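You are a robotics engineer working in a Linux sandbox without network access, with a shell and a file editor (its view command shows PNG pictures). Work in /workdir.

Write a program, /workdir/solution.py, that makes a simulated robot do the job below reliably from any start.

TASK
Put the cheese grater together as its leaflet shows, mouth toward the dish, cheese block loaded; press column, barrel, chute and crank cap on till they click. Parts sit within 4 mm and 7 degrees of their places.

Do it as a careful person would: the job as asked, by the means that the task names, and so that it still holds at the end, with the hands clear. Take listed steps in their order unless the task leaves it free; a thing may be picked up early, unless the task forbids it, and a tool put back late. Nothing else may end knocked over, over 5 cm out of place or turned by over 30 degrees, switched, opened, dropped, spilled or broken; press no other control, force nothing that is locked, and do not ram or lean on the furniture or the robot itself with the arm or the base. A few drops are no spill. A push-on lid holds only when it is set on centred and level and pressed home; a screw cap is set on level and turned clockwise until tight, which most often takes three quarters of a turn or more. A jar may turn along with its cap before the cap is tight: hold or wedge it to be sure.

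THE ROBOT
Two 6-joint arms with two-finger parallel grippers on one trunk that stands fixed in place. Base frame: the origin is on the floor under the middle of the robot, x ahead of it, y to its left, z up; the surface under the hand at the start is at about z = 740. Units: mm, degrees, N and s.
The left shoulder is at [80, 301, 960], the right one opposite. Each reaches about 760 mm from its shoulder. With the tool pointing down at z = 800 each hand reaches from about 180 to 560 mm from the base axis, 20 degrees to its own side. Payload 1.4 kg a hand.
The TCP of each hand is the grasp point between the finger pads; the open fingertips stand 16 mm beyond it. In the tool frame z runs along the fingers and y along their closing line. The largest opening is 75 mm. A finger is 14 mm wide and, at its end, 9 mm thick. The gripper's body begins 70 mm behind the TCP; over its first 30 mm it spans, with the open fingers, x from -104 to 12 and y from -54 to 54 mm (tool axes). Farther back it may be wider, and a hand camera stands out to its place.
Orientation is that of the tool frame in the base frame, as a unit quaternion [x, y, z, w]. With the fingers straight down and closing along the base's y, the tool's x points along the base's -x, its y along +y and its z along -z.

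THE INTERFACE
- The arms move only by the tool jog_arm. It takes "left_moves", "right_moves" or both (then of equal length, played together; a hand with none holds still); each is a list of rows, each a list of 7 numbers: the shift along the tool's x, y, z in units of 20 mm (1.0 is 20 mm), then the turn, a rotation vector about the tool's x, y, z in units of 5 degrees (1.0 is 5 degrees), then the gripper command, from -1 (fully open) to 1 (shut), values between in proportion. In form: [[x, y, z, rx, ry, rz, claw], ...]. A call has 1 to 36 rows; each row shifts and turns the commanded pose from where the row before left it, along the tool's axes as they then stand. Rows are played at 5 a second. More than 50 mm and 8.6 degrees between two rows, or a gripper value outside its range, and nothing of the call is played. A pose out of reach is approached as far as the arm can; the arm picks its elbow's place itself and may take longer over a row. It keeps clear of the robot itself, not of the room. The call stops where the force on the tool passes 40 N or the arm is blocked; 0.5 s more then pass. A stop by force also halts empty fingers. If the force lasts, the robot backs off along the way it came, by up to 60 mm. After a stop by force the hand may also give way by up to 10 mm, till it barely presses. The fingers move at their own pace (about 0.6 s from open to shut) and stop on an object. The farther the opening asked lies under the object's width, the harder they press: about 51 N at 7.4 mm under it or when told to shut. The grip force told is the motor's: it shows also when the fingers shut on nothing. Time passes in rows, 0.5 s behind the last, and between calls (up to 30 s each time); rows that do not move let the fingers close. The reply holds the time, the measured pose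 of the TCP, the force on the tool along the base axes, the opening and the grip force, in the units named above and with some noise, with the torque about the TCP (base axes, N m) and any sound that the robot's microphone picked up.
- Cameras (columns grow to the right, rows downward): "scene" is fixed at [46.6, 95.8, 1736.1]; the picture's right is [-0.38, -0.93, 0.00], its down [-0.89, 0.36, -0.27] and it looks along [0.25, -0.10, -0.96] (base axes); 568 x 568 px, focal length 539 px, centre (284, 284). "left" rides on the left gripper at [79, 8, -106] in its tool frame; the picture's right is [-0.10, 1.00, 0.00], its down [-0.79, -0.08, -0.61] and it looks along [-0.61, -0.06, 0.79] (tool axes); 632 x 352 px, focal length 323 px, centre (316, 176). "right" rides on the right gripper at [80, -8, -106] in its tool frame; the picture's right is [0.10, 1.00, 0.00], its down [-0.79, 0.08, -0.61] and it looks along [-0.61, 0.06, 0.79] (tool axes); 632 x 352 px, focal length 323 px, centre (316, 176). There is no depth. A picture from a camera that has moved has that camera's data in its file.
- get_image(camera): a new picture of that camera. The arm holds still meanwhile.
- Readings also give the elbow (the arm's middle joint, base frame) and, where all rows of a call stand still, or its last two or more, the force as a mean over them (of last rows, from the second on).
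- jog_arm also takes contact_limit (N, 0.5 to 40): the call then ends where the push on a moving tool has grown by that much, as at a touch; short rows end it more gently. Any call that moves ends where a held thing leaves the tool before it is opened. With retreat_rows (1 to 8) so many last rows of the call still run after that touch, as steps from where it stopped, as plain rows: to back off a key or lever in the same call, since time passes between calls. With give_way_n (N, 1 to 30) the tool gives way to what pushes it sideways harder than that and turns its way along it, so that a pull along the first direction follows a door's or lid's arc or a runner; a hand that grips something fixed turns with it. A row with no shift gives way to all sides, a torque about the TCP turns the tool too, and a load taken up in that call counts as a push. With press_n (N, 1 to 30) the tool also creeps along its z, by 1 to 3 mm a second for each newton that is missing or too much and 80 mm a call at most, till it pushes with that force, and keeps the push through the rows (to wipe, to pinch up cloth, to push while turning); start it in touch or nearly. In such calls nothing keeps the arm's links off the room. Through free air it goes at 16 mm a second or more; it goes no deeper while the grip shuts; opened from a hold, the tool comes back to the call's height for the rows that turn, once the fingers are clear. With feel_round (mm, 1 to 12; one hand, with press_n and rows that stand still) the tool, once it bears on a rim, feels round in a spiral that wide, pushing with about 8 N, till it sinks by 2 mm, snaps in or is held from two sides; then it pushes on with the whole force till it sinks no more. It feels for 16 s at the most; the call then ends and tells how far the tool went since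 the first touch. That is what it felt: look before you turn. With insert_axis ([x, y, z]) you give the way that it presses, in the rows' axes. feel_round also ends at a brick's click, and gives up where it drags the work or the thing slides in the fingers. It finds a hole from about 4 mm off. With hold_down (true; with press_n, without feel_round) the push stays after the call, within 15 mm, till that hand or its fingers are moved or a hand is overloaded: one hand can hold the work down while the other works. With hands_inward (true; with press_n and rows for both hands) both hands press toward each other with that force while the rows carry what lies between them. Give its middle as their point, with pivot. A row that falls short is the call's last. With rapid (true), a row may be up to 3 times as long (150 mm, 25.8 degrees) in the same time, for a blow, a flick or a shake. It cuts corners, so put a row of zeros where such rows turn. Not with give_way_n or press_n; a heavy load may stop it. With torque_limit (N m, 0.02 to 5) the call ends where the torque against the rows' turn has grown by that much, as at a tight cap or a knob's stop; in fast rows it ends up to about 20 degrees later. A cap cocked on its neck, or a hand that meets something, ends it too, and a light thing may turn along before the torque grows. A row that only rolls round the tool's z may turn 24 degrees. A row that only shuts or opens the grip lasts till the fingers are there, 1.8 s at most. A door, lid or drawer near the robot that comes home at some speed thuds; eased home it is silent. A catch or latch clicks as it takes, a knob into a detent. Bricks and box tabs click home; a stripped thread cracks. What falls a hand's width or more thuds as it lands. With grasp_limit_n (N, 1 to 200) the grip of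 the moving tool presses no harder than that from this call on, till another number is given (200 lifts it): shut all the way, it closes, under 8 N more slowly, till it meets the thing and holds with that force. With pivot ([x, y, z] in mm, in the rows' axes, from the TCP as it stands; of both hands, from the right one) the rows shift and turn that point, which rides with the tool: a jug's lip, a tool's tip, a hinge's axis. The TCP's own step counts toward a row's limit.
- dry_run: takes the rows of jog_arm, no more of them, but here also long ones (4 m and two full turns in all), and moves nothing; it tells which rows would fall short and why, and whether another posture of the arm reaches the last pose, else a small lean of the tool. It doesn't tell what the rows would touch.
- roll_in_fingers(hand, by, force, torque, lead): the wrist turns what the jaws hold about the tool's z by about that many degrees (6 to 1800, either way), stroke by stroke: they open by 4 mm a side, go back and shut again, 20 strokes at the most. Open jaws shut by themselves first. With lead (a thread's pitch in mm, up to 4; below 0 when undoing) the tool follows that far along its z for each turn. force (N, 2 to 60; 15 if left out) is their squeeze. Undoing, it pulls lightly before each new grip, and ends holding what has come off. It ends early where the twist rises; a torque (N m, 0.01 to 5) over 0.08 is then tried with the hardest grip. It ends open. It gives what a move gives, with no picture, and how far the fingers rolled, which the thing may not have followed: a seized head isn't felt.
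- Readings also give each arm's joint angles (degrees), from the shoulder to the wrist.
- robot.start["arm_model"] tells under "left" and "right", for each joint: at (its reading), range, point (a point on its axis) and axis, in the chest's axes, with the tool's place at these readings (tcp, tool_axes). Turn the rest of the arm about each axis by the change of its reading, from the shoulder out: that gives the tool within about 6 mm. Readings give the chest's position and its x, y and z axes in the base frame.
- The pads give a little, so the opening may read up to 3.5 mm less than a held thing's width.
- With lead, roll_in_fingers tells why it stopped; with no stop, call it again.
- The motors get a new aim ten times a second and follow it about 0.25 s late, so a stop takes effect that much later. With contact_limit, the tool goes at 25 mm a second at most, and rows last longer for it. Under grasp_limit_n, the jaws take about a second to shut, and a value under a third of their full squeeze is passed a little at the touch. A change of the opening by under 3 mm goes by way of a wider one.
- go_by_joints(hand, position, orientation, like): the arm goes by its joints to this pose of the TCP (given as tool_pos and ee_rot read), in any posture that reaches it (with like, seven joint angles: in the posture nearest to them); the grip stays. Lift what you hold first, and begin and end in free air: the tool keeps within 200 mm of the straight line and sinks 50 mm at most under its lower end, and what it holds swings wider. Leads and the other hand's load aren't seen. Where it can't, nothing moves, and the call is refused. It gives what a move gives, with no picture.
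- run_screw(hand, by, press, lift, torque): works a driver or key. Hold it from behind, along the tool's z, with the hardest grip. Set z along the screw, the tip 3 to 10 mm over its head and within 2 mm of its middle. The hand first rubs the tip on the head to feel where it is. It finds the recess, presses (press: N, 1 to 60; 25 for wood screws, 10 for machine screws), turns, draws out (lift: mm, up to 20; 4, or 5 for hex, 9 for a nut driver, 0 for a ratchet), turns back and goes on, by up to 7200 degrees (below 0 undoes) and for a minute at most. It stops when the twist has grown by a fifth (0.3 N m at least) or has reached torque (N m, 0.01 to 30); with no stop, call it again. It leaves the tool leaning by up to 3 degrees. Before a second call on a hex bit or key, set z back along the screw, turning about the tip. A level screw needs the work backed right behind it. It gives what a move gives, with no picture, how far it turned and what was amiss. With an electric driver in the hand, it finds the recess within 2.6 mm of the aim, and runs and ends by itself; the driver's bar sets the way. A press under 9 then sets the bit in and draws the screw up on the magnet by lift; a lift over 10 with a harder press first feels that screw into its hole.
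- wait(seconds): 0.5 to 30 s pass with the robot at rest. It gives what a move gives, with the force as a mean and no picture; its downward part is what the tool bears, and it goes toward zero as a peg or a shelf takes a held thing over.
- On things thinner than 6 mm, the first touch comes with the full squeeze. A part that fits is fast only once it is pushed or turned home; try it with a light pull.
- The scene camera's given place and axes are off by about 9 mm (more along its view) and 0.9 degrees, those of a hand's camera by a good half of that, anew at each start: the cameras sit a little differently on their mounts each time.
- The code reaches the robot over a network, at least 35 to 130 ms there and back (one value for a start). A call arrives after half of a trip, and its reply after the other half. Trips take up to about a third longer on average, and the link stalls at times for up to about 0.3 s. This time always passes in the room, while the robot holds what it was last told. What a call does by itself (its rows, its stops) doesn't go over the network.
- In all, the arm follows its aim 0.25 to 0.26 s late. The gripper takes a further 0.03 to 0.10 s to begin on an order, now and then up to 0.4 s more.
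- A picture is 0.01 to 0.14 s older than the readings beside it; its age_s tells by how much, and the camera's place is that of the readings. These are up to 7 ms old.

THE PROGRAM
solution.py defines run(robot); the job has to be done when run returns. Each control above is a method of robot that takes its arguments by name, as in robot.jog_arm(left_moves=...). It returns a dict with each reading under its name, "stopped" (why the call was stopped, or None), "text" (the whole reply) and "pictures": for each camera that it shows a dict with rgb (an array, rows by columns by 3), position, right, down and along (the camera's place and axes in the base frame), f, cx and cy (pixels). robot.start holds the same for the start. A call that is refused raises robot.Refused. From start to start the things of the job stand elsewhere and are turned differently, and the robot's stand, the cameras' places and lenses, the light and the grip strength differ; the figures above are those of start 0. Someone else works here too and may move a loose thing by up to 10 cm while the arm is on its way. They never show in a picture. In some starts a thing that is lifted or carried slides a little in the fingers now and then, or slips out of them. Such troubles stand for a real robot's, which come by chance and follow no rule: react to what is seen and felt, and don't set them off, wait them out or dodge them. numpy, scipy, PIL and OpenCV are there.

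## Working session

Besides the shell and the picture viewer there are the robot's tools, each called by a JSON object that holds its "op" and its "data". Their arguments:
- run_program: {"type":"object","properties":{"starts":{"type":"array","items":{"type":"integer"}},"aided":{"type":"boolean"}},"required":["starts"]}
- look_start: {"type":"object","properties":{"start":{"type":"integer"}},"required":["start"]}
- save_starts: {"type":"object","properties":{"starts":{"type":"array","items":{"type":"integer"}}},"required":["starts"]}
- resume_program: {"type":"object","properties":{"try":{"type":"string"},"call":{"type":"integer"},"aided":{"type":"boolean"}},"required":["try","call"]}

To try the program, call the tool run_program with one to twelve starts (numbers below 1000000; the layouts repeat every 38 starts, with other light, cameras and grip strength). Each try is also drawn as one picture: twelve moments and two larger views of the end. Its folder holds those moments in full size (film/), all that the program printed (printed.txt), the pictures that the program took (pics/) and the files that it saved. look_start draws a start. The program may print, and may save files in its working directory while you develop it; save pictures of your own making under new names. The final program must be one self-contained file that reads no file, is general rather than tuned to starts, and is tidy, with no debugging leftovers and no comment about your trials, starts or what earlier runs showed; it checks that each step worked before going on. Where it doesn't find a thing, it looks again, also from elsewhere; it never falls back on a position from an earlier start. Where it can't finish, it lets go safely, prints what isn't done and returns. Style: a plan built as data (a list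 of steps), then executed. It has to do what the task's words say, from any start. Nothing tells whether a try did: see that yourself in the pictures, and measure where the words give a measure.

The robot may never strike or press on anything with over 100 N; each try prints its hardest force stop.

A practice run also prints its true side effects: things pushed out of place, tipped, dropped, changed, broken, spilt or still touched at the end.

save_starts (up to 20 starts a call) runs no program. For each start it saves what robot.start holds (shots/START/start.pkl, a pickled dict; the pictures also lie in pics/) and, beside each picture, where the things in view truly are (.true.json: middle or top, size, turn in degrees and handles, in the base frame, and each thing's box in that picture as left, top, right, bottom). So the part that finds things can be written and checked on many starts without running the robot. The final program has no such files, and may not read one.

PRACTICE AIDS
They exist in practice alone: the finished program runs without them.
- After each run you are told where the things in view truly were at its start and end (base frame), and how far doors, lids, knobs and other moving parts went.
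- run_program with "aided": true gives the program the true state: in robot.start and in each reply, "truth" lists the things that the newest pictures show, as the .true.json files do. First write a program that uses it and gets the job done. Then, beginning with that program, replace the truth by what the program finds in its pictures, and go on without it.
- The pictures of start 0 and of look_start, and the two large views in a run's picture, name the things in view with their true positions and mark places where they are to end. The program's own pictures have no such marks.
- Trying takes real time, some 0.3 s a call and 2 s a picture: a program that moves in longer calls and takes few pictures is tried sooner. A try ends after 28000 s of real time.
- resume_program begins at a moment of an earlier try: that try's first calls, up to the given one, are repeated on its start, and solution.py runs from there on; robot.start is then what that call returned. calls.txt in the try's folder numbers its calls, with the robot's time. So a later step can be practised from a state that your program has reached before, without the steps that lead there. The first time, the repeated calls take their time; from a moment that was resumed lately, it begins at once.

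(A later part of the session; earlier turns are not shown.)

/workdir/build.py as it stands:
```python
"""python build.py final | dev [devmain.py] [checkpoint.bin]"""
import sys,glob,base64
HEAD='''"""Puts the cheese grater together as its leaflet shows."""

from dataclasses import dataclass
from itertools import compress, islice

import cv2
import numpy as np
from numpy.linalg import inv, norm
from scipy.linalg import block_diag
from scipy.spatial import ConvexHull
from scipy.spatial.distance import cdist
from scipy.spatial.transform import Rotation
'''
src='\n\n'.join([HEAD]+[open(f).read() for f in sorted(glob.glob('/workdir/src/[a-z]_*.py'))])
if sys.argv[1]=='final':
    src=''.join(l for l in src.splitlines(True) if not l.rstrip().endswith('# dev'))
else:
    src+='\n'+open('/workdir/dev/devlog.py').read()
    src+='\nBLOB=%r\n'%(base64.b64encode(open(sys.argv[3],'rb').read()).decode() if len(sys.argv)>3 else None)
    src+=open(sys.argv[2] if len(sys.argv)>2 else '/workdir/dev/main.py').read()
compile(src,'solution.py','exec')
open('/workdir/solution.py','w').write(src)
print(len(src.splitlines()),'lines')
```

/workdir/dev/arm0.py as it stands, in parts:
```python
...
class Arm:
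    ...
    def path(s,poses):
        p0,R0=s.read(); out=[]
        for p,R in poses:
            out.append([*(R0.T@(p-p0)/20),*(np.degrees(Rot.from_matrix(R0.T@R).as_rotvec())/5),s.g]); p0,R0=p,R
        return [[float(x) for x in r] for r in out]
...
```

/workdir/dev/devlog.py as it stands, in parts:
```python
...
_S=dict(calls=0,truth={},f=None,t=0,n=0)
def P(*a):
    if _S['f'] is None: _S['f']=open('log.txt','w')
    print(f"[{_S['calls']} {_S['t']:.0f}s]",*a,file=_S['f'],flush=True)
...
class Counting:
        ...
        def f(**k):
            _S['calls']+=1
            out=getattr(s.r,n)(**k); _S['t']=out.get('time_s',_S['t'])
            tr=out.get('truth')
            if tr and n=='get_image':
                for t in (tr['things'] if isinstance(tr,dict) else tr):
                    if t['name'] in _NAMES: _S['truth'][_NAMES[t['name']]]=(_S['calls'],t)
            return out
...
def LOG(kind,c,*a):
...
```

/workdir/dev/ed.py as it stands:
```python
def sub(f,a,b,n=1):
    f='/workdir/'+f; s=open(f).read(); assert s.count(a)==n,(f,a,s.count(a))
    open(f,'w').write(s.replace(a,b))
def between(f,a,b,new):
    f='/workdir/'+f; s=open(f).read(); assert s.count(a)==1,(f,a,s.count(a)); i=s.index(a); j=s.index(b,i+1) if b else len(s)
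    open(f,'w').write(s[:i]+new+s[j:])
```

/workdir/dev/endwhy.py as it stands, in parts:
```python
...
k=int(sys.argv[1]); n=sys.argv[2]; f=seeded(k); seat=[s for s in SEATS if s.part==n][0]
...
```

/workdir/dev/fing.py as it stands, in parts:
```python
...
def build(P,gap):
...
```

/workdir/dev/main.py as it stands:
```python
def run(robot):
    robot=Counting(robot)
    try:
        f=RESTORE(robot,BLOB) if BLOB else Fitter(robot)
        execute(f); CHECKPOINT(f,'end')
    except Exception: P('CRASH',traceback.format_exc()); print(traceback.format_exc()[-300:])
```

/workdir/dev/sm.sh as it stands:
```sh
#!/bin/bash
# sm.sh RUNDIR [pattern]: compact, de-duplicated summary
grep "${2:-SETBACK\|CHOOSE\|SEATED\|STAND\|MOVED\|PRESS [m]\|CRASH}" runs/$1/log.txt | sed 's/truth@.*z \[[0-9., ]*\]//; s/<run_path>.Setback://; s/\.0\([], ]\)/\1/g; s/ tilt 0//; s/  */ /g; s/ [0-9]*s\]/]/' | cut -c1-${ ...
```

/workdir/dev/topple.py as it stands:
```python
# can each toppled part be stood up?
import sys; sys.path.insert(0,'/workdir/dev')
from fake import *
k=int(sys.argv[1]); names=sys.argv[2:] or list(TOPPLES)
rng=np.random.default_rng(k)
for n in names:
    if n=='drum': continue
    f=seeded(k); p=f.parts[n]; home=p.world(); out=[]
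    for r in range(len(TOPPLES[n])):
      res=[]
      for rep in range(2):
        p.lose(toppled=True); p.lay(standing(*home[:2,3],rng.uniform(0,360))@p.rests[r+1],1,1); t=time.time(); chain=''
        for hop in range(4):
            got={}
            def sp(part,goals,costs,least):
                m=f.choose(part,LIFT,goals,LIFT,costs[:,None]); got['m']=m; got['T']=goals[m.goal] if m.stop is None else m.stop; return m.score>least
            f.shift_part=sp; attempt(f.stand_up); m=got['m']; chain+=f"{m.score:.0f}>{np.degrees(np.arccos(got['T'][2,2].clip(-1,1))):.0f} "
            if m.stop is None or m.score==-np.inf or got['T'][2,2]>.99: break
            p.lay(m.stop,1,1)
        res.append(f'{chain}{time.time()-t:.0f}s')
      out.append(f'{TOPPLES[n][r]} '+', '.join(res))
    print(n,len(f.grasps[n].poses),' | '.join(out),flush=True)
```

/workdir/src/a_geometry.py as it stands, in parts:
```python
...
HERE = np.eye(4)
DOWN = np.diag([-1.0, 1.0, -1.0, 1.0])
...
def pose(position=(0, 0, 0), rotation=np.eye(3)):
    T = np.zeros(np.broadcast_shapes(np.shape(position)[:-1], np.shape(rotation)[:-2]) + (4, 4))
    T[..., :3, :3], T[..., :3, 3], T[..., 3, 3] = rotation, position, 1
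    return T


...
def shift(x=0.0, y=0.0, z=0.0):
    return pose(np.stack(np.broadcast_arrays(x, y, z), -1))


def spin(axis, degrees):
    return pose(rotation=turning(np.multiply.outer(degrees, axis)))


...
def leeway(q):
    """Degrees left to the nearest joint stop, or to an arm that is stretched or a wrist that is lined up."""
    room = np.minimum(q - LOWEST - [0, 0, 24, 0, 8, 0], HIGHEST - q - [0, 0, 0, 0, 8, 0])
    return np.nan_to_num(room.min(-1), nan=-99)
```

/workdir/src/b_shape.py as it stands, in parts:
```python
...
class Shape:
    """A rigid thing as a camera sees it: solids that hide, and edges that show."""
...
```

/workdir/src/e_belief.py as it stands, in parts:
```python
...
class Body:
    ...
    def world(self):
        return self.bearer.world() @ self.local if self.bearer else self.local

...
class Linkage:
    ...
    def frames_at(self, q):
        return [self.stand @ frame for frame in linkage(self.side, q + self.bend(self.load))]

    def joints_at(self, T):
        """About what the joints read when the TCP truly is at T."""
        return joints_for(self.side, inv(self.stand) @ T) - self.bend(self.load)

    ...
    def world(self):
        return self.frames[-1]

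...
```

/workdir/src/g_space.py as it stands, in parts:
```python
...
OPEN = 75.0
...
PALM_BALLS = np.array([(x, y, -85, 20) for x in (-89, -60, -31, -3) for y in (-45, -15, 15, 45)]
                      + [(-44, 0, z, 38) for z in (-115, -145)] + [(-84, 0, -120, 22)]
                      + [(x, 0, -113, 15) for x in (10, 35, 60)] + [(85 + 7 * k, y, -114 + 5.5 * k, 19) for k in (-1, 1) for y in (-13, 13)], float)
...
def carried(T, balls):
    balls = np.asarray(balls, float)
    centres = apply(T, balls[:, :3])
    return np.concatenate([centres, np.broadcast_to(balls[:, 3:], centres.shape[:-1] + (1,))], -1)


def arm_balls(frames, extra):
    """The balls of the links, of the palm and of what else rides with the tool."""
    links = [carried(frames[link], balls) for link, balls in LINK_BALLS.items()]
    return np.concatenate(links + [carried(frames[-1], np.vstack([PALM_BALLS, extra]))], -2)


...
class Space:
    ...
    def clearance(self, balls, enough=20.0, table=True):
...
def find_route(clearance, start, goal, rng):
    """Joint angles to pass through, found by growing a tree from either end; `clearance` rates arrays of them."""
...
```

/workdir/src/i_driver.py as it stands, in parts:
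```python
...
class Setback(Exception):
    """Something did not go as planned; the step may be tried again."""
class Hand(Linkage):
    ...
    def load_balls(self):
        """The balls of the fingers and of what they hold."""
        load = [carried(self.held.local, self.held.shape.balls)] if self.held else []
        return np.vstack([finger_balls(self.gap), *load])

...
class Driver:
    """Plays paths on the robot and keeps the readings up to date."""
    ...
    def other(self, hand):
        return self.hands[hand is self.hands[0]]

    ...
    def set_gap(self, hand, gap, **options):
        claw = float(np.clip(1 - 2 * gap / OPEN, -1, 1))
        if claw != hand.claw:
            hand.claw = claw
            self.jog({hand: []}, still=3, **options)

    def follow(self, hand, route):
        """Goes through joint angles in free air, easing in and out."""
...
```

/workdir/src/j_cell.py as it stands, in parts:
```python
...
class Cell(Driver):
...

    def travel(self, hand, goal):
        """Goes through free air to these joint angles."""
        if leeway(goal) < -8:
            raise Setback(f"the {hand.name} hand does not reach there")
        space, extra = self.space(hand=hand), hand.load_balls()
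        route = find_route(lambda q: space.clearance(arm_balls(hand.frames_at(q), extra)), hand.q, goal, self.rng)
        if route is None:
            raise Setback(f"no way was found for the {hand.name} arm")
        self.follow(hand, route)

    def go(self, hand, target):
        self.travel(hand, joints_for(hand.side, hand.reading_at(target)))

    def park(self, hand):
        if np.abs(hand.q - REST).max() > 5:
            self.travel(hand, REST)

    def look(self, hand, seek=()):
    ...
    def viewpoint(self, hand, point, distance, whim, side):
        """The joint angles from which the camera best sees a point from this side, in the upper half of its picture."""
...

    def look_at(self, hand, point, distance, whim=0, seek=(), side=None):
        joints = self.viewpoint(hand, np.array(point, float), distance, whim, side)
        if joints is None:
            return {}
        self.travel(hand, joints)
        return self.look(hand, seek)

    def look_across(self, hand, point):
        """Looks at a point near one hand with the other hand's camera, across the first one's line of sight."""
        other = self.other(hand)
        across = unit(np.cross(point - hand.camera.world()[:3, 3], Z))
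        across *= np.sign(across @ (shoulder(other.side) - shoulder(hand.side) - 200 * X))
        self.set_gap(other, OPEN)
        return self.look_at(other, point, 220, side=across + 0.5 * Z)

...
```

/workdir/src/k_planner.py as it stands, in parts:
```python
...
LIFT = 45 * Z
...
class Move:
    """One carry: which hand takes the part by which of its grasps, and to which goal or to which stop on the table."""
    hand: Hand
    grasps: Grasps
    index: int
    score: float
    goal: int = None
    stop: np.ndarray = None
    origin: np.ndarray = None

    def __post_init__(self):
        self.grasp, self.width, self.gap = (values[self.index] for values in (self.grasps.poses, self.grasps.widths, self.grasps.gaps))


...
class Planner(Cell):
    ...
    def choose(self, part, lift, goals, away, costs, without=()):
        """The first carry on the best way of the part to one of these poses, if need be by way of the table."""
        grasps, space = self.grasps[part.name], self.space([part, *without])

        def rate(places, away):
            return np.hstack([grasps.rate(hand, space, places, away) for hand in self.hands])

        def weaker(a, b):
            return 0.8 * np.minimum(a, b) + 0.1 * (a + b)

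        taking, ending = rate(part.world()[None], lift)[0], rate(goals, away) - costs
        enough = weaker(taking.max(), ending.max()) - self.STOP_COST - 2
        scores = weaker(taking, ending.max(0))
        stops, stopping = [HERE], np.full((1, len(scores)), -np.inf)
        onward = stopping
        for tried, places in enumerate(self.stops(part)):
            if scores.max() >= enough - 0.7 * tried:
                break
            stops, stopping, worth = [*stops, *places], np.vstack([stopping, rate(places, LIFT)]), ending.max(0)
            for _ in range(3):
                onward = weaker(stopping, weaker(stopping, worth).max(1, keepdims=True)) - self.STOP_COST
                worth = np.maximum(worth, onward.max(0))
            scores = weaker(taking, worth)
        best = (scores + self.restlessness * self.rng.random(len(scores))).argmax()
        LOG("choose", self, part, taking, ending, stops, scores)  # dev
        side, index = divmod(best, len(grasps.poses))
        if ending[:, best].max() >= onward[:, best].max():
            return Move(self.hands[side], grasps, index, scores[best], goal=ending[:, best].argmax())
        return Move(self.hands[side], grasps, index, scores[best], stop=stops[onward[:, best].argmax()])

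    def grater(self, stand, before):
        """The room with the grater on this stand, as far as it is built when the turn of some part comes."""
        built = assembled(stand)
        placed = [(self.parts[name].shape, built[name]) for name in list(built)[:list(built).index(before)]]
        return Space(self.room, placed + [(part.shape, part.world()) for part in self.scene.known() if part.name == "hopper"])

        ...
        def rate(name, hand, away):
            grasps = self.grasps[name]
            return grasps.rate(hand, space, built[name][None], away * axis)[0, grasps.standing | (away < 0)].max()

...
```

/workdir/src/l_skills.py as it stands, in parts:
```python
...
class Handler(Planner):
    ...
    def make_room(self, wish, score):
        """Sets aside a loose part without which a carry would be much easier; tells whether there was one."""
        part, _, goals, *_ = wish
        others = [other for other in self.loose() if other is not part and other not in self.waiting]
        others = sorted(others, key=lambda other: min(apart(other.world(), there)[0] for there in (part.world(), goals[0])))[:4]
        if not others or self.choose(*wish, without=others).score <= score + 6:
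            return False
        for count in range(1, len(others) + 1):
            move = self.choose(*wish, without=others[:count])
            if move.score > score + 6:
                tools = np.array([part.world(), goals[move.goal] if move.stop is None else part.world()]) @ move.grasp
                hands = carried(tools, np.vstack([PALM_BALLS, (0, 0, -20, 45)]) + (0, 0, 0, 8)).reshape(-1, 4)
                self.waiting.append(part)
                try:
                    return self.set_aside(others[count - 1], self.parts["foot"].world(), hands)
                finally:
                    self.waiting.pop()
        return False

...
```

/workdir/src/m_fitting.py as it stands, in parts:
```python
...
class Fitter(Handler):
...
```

```bash
cd /workdir && python - <<'E'
import sys; sys.path.insert(0,'dev')
from ed import *
between('src/k_planner.py','        stops, stopping = [HERE]','    def grater(self','''        stops, stopping = [HERE], np.full((1, len(scores)), -np.inf)
        onward, worth = stopping, ending.max(0)
        for tried, places in enumerate(self.stops(part)):
            if scores.max() >= enough - 0.7 * tried:
                break
            stops, stopping, worth = [*stops, *places], np.vstack([stopping, rate(places, LIFT)]), ending.max(0)
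            for _ in range(3):
                onward = weaker(stopping, weaker(stopping, worth).max(1, keepdims=True)) - self.STOP_COST
                worth = np.maximum(worth, onward.max(0))
            scores = weaker(taking, worth)
        first = (scores + self.restlessness * self.rng.random(len(scores))).argmax()
        LOG("choose", self, part, taking, ending, stops, scores)  # dev
        side, index = divmod(first, len(grasps.poses))
        move, way = Move(self.hands[side], grasps, index, scores[first]), [(part.world(), first)]
        while len(way) < 7 and ending[:, grasp := way[-1][1]].max() < onward[:, grasp].max():
            stop = onward[:, grasp].argmax()
            way += [(stops[stop], grasp), (stops[stop], weaker(stopping[stop], worth).argmax())]
        move.goal, move.stop = ending[:, way[-1][1]].argmax(), way[1][0] if way[1:] else None
        move.tools = np.array([place @ grasps.poses[grasp % len(grasps.poses)] for place, grasp in (*way, (goals[move.goal], way[-1][1]))])
        return move

''')
sub('src/k_planner.py','''    """One carry: which hand takes the part by which of its grasps, and to which goal or to which stop on the table."""''','''    """One carry: which hand takes the part by which of its grasps, and to which goal or first to which stop on the table.

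    `tools` are the poses in which a hand will take or leave the part on its whole way."""''')
sub('src/k_planner.py','''    origin: np.ndarray = None
''','''    origin: np.ndarray = None
    tools: np.ndarray = None
''')
sub('src/l_skills.py','''                tools = np.array([part.world(), goals[move.goal] if move.stop is None else part.world()]) @ move.grasp
                hands = carried(tools, np.vstack([PALM_BALLS, (0, 0, -20, 45)]) + (0, 0, 0, 8)).reshape(-1, 4)
''','''                hands = carried(move.tools, np.vstack([PALM_BALLS, (0, 0, -20, 45), (-70, 0, -55, 40)])).reshape(-1, 4)
''')
between('src/j_cell.py','    def travel(self','    def go(self','''    def route(self, hand, goal):
        space, extra = self.space(hand=hand), hand.load_balls()
        return find_route(lambda q: space.clearance(arm_balls(hand.frames_at(q), extra)), hand.q, goal, self.rng)

    def travel(self, hand, goal):
        """Goes through free air to these joint angles."""
        if leeway(goal) < -8:
            raise Setback(f"the {hand.name} hand does not reach there")
        if (route := self.route(hand, goal)) is None:
            raise Setback(f"no way was found for the {hand.name} arm")
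        self.follow(hand, route)

''')
between('src/j_cell.py','    def look_at(self','    def look_across','''    def look_at(self, hand, point, distance, whim=0, seek=(), side=None):
        for farther in (0, 40, 80):
            joints = self.viewpoint(hand, np.array(point, float), distance + farther, whim, side)
            if joints is not None and (route := self.route(hand, joints)):
                self.follow(hand, route)
                return self.look(hand, seek)
        return {}

''')
E
python build.py dev; export OMP_NUM_THREADS=1 OPENBLAS_NUM_THREADS=1; (FK=a python dev/fake.py 23 10 > /tmp/a.txt 2>&1) & (FK=b python dev/fake.py 18 36 37 20 > /tmp/b.txt 2>&1); wait; cat /tmp/a.txt /tmp/b.txt | grep -v "is put"; cat /tmp/fk[ab]/log.txt | grep "=====\|CHOOSE" | awk '/=====/{printf "\n%s ",$4} /CHOOSE/{if ($1!=p && p!="") printf "%s:%s ", n,s; p=$1; n=$4; s=$NF}'
```

```text
2428 lines
23 calls 513 secs 105
10 calls 430 secs 42
18 calls 404 secs 50
36 calls 487 secs 48
37 calls 459 secs 92
20 calls 485 secs 52

23 chute:37 dish:37 barrel:37 column:30 column:37 barrel:31 drum:23 drum:28 chute:37 crank:10 crank:14 cheese:31 cap:24 chute:36 cheese:35 
10 pusher:37 dish:37 column:37 barrel:36 drum:23 drum:30 crank:18 crank:21 cap:23 cap:28 chute:35 cheese:33 
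18 pusher:35 dish:37 column:36 barrel:36 drum:27 drum:37 crank:23 crank:29 cap:26 chute:35 cheese:35 
36 pusher:37 dish:37 column:36 barrel:34 drum:24 drum:30 drum:37 crank:14 crank:15 crank:18 cap:25 cap:32 chute:28 cheese:36 
37 pusher:36 dish:37 column:36 barrel:28 drum:23 drum:29 pusher:37 cheese:37 crank:26 crank:32 cap:33 chute:35 cheese:35 
20 pusher:37 dish:37 column:36 barrel:29 barrel:35 drum:23 drum:27 drum:35 pusher:32 crank:25 crank:33 cap:27 chute:36 cheese:29 
```

```bash
cd /workdir
cat > dev/sab.py <<'E'
DROPS=['dish','column','barrel','drum','crank','cap','chute','cheese','pusher']; SHOW=['cap','chute']; SHOVE=[]
exec(CONFIG)
_follow=Driver.follow; _pick=Handler.pick; _fetch=Fitter.fetch
def follow2(s,hand,route):
    if hand.held and hand.held.name in DROPS and not _S.get('showing'):
        DROPS.remove(hand.held.name); r=s.robot; P('SABOTAGE drop',hand.held.name)
        class R:
            Refused=r.Refused
            def jog_arm(_,**k):
                s.robot=r; m=k[hand.name+'_moves']; n=len(m)//2
                for row in m[max(n-2,0):n+2]: row[6]=-1.0
                return r.jog_arm(**k)
        s.robot=R()
    _follow(s,hand,route)
def pick2(s,part,move,away):
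    _pick(s,part,move,away)
    if part.name in SHOW:
        SHOW.remove(part.name); h=move.hand; _S['showing']=1
        Ts=np.array([pose((x,60*h.side,z))@spin(Z,a)@spin(X,-h.side*t)@DOWN for x in (380,450) for z in (950,1000) for a in (-30,0,30) for t in (50,65,80)])
        ok=leeway(h.joints_at(Ts))>8; T=Ts[ok][(Ts[ok]@part.local)[:,2,2].argmin()]
        s.go(h,T); W=part.world(); s.set_gap(s.other(h),OPEN)
        s.look_at(s.other(h),W[:3,3],150,side=-W[:3,2]+0.3*Z); P('SHOWN',part.name); s.park(s.other(h)); _S['showing']=0
def fetch2(s,seat):
    m=_fetch(s,seat)
    if seat.part in SHOVE:
        SHOVE.remove(seat.part); f=s.parts['foot']; a=s.rng.uniform(0,360); f.local=f.local@spin(Z,a)@shift(25)@spin(Z,8-a); P('SABOTAGE shove')
    return m
Driver.follow=follow2; Handler.pick=pick2; Fitter.fetch=fetch2
E
cat > dev/mksab.sh <<'E'
#!/bin/bash
# mksab.sh "python config" [checkpoint]
cd /workdir; (echo "CONFIG='''$1'''"; cat dev/sab.py dev/main.py) > /tmp/sabmain.py; python build.py dev /tmp/sabmain.py $2
E
chmod +x dev/mksab.sh; dev/mksab.sh "pass"
```

```text
2457 lines
```

{"op": "run_program", "data": {"starts": [76], "aided": true}}

```text
start 76: the program ran to its end; ended at 3514 s after 2376 calls; force stops 0; side effects: none; picture: runs/022_start76/film.png
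truly, at the start (base frame, mm): grater foot middle [272.0, 101.0, 758.0], turned -90.0 degrees; cheese dish middle [391.0, 176.0, 757.0], turned 102.0 degrees; grater drum middle [517.0, 74.0, 788.0], turned -111.0 degrees; grater crank middle [414.0, -1.0, 759.0], turned 148.0 degrees; cheese block middle [311.0, -155.0, 758.0], turned 77.0 degrees; cheese pusher middle [517.0, -130.0, 771.0], turned 15.0 degrees; grater column middle [254.0, 239.0, 774.0], turned 165.0 degrees; grater barrel middle [518.0, 299.0, 783.0], turned -96.0 degrees; crank cap middle [410.0, 351.0, 747.0], turned 65.0 degrees; feed chute middle [293.0, -88.0, 761.0], turned 164.0 degrees; cast iron pot middle [335.0, -485.0, 778.0], turned -90.0 degrees; mill hopper middle [365.0, -280.0, 770.0], turned 0.0 degrees; cross bar middle [530.0, -460.0, 751.0], turned -180.0 degrees; sieve disc middle [300.0, -665.0, 751.0], turned 90.0 degrees; mill paddle middle [435.0, -670.0, 786.0], turned 120.0 degrees; mill crank middle [535.0, -641.0, 760.0], turned -90.0 degrees
truly, at the end (base frame, mm): grater foot middle [255.0, 42.0, 758.0], turned -90.0 degrees; cheese dish middle [253.0, 77.0, 770.0], turned 13.0 degrees; grater drum middle [256.0, -7.0, 861.0], turned 160.0 degrees; grater crank middle [257.0, -59.0, 833.0], turned 102.0 degrees; cheese block middle [311.0, -155.0, 758.0], turned 77.0 degrees; cheese pusher middle [517.0, -130.0, 771.0], turned 15.0 degrees; grater column middle [255.0, -3.0, 793.0], turned 0.0 degrees; grater barrel middle [255.0, 0.0, 857.0], turned -89.0 degrees; crank cap middle [302.0, -212.0, 750.0], turned -127.0 degrees; feed chute middle [293.0, -88.0, 761.0], turned 164.0 degrees; mill hopper middle [365.0, -280.0, 770.0], turned 0.0 degrees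; cast iron pot middle [335.0, -485.0, 778.0], turned -90.0 degrees
setback: the dish is not seen in the fingers
setback: the column slipped from the fingers
setback: the column is not where it was
setback: the barrel slipped from the fingers
setback: the drum slipped from the fingers
setback: the crank slipped from the fingers
setback: the cap slipped from the fingers
setback: the cap is not where it was
setback: the cap did not go in
setback: the cap did not go in
setback: the cap did not go in
setback: the cap did not go in
setback: the cap is not where it was
not done: put the cap in its place; put the chute in its place; put the cheese in its place; put the pusher in its place
```

```bash
cd /workdir; ls; ls runs | tail -5; wc -l src/*; dev/sm.sh 022_start76 | head -200
```

```text
build.py
dev
pics
runs
shots
solution.py
src
start0
view
020_start5
021_start40
021_start43
021_start68
022_start76
   132 src/a_geometry.py
   168 src/b_shape.py
    89 src/c_parts.py
   267 src/d_view.py
   177 src/e_belief.py
    89 src/f_scene.py
   125 src/g_space.py
    94 src/h_grasps.py
   247 src/i_driver.py
   143 src/j_cell.py
   159 src/k_planner.py
   228 src/l_skills.py
   260 src/m_fitting.py
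   110 src/z_main.py
  2288 total
[45] CHOOSE dish [386.7 173.6 740. ] yaw -4 take 37 end 37 direct 37 stops 1 score 37
[64] MOVED foot 61 [272, 101, 758] -90 -> 64 [255, 42, 758] -90
[66] SETBACK inspect < hover < fit < attempt :: the dish is not seen in the fingers
[79] CHOOSE dish [362.5 154.9 740. ] yaw -4 take 37 end 37 direct 37 stops 1 score 37
[130] SEATED dish True False [-1.5 -0.5 0.9 0. -0.3 -0. ] 
[130] CHOOSE column [250.4 234.6 740. ] yaw 77 take 37 end 36 direct 36 stops 1 score 36
[148] SETBACK sees_held < inspect < hover < fit < attempt :: the column slipped from the fingers
[156] CHOOSE column [307.6 89.4 756.7] yaw -23 tilt 89 take 32 end 37 direct 24 stops 1 score 25
[194] CHOOSE column [399.9 122.8 745. ] yaw -100 tilt 28 take 37 end 36 direct 33 stops 1 score 34
[197] SETBACK seize < pick < pick2 < fetch < fetch2 < fit :: the column is not where it was
[200] CHOOSE column [400.3 119.5 740. ] yaw 82 take 37 end 36 direct 36 stops 1 score 36
[254] SEATED column True True [-0.3 -0.3 0.3 -0.3 -0. -0. ] 
[254] CHOOSE barrel [514.5 296.5 740.1] yaw -96 take 37 end 36 direct 33 stops 1 score 33
[276] SETBACK sees_held < inspect < hover < fit < attempt :: the barrel slipped from the fingers
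[280] MOVED drum 275 [517, 74, 788] -111 -> 280 [519, 67, 788] -114
[302] CHOOSE barrel [468. 153.9 755.2] yaw -111 tilt 74 take 29 end 37 direct -inf stops 37 score 22
[324] MOVED drum 312 [519, 67, 788] -114 -> 324 [526, 59, 788] -122
[352] CHOOSE barrel [388.1 61.1 756.2] yaw -33 tilt 75 take 29 end 37 direct 29 stops 1 score 29
[387] CHOOSE barrel [394.5 117.9 740. ] yaw 180 take 37 end 36 direct 35 stops 1 score 35
[441] SEATED barrel True True [0.3 0.8 1.6 0.6 0.2 0.3] 
[451] CHOOSE drum [519.6 57.9 739.9] yaw 147 take 37 end 35 direct -inf stops 78 score 25
[469] SETBACK sees_held < set_down < fetch < fetch2 < fit < attempt :: the drum slipped from the fingers
[487] CHOOSE drum [452.4 85.9 740. ] yaw -62 take 37 end 35 direct -inf stops 78 score 25
[536] CHOOSE drum [391. 51.9 767.3] yaw -51 tilt 92 take 37 end 35 direct 27 stops 1 score 27
[632] MOVED drum 604 [255, 7, 860] 32 -> 632 [255, -6, 861] 21 tilt 91
[632] SEATED drum True False [ 0.5 -0.4 0.4 -0.4 0.2 0. ] 
[642] CHOOSE crank [408.3 -4.2 740. ] yaw 148 take 33 end 35 direct -inf stops 19 score 26
[663] SETBACK sees_held < set_down < fetch < fetch2 < fit < attempt :: the crank slipped from the fingers
[670] CHOOSE crank [405.7 21. 750.2] yaw 129 tilt 85 take 26 end 34 direct 23 stops 1 score 24
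[713] CHOOSE crank [398.7 69.5 740. ] yaw 5 take 29 end 34 direct -inf stops 19 score 23
[758] CHOOSE crank [395.5 59. 740. ] yaw 120 take 34 end 34 direct 31 stops 1 score 31
[837] SEATED crank True False [ 0. -0.2 -2. -0.8 -0. 0.8] 
[837] CHOOSE cap [399.9 349.9 740. ] yaw 0 take 34 end 34 direct -inf stops 6 score 27
[862] SETBACK sees_held < set_down < fetch < fetch2 < fit < attempt :: the cap slipped from the fingers
[869] CHOOSE cap [379.4 38.7 750.3] yaw -81 tilt 91 take 35 end 35 direct 31 stops 1 score 32
[906] CHOOSE cap [404.7 55.9 755. ] yaw 165 tilt 179 take 31 end 35 direct -inf stops 1519 score -inf
[906] CHOOSE cap [404.7 55.9 755. ] yaw 165 tilt 179 take 31 end 37 direct -inf stops 1519 score -inf
[906] CHOOSE cap [404.7 55.9 755. ] yaw 165 tilt 179 take 31 end 35 direct 8 stops 24 score 21
[945] CHOOSE cap [406.3 55.8 755.6] yaw -115 tilt 178 take 31 end 35 direct -inf stops 1519 score -inf
[945] CHOOSE cap [406.3 55.8 755.6] yaw -115 tilt 178 take 31 end 37 direct -inf stops 1519 score -inf
[945] CHOOSE cap [406.3 55.8 755.6] yaw -115 tilt 178 take 31 end 35 direct 27 stops 1 score 27
[981] CHOOSE cap [404.2 59.2 750. ] yaw 83 tilt 89 take 35 end 35 direct 31 stops 1 score 32
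[1018] CHOOSE cap [406.7 55.1 755.4] yaw -127 tilt 179 take 31 end 35 direct -inf stops 1519 score -inf
[1018] CHOOSE cap [406.7 55.1 755.4] yaw -127 tilt 179 take 31 end 37 direct -inf stops 1519 score -inf
[1018] CHOOSE cap [406.7 55.1 755.4] yaw -127 tilt 179 take 31 end 35 direct 27 stops 1 score 27
[1022] SETBACK seize < pick < pick2 < shift_part < stand_up < attempt :: the cap is not where it was
[1026] CHOOSE cap [406.3 55.5 755.2] yaw 30 tilt 180 take 31 end 35 direct -inf stops 1519 score -inf
[1026] CHOOSE cap [406.3 55.5 755.2] yaw 30 tilt 180 take 31 end 37 direct -inf stops 1519 score -inf
[1026] CHOOSE cap [406.3 55.5 755.2] yaw 30 tilt 180 take 31 end 35 direct 18 stops 47 score 21
[1060] CHOOSE cap [407.1 56.5 755.8] yaw 70 tilt 180 take 32 end 35 direct -inf stops 1519 score -inf
[1060] CHOOSE cap [407.1 56.5 755.8] yaw 70 tilt 180 take 32 end 37 direct -inf stops 1519 score -inf
[1060] CHOOSE cap [407.1 56.5 755.8] yaw 70 tilt 180 take 32 end 35 direct 27 stops 1 score 27
[1095] CHOOSE cap [402.2 58.8 750.1] yaw 82 tilt 89 take 35 end 35 direct 31 stops 1 score 32
[1138] CHOOSE cap [406.7 56.9 754.7] yaw -157 tilt 180 take 31 end 35 direct -inf stops 1519 score -inf
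[1138] CHOOSE cap [406.7 56.9 754.7] yaw -157 tilt 180 take 31 end 37 direct -inf stops 1519 score -inf
[1138] CHOOSE cap [406.7 56.9 754.7] yaw -157 tilt 180 take 31 end 35 direct 18 stops 24 score 21
[1174] CHOOSE cap [407.2 56.2 755.7] yaw -118 tilt 179 take 32 end 35 direct -inf stops 1519 score -inf
[1174] CHOOSE cap [407.2 56.2 755.7] yaw -118 tilt 179 take 32 end 37 direct -inf stops 1519 score -inf
[1174] CHOOSE cap [407.2 56.2 755.7] yaw -118 tilt 179 take 32 end 35 direct 27 stops 1 score 27
[1223] CHOOSE cap [407.7 56.5 750.6] yaw 119 tilt 91 take 33 end 31 direct 12 stops 24 score 23
[1259] CHOOSE cap [408.1 65. 751.1] yaw 77 tilt 90 take 36 end 31 direct 29 stops 1 score 29
[1336] PRESS missed cap left 8.9 [-2.2 -0.2 8.5 0.5 0.1 0.3] F [-2.5 -5.7 -1.4] clicks 2 0
[1393] PRESS missed cap left 9.7 [ 0.5 -2.1 9.7 0. -0.4 0.4] F [-0.5 -2.6 -3. ] clicks 2 0
[1468] PRESS missed cap left 10.2 [ 4.3 -2.5 10.2 -0.2 -0.1 -0.3] F [ 3.5 -1.5 -1.5] clicks 2 0
[1471] SETBACK engage < fit < attempt :: the cap did not go in
[1501] CHOOSE cap [401.7 65.4 750.7] yaw 100 tilt 90 take 35 end 31 direct 28 stops 1 score 28
[1583] PRESS missed cap left 8.4 [-2.4 -0.7 8.1 0.3 -0.2 -0.1] F [-4. -4.7 -2.1] clicks 2 0
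[1637] PRESS missed cap left 9.7 [-0.1 -3.5 9.3 0. -0.2 0. ] F [ 2.8 -4.9 -2.8] clicks 2 0
[1707] PRESS missed cap left 10.6 [ 4.6 -1.5 10.3 0.6 -0.2 -0.4] F [ 1.6 -4.2 -0.4] clicks 2 0
[1736] CHOOSE cap [405.2 66.1 750.4] yaw 100 tilt 90 take 35 end 31 direct 28 stops 1 score 28
[1817] PRESS missed cap left 12.7 [-2.1 -0.2 12.2 0.2 -0.1 -0.4] F [-3.5 -6. -0.4] clicks 2 0
[1870] PRESS missed cap left 12.6 [ 0.1 -3.5 12.5 -0.1 -0.4 -0.1] F [ 3.8 -3.1 0. ] clicks 2 0
[1940] PRESS missed cap left 12.7 [ 3.8 -0.4 12.7 -0. -0.3 0.1] F [ 3.8 -1.8 -0.6] clicks 2 0
[1969] CHOOSE cap [405.2 66. 750.8] yaw 100 tilt 91 take 35 end 31 direct 28 stops 1 score 28
[2019] MOVED drum 2001 [255, -2, 861] 47 -> 2019 [256, -8, 861] 144 tilt 92
[2049] PRESS missed cap left 11.3 [-2.8 -0.3 10.5 0.4 0.3 -0.3] F [-4.2 -8. -3.7] clicks 2 0
[2103] PRESS missed cap left 11.5 [-2.1 -4.1 10.6 0. 0.3 -0.3] F [ 3.6 -8.6 -3.9] clicks 2 0
[2176] PRESS missed cap left 11.5 [ 3.7 -0.8 10.9 -0.1 -0.4 0.3] F [ 4.3 -6.4 -2. ] clicks 2 0
[2184] MOVED drum 2110 [255, -5, 862] -111 -> 2184 [256, 5, 860] -128 tilt 88
[2203] CHOOSE cap [404. 67.3 750.5] yaw -82 tilt 90 take 35 end 31 direct 29 stops 1 score 29
[2252] MOVED drum 2233 [256, 5, 860] -128 -> 2252 [255, -7, 861] 167 tilt 91
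[2252] MOVED crank 2233 [256, -50, 836] -132 -> 2252 [257, -59, 833] 106 tilt 96
[2331] SEATED cap False False [0. 0. 6.3 0. 0. 0. ] 
[2371] CHOOSE cap [251.1 -63.3 857.8] yaw 120 tilt 92 take 37 end 31 direct 31 stops 1 score 31
[2375] SETBACK seize < pick < pick2 < fetch < fetch2 < fit :: the cap is not where it was
```

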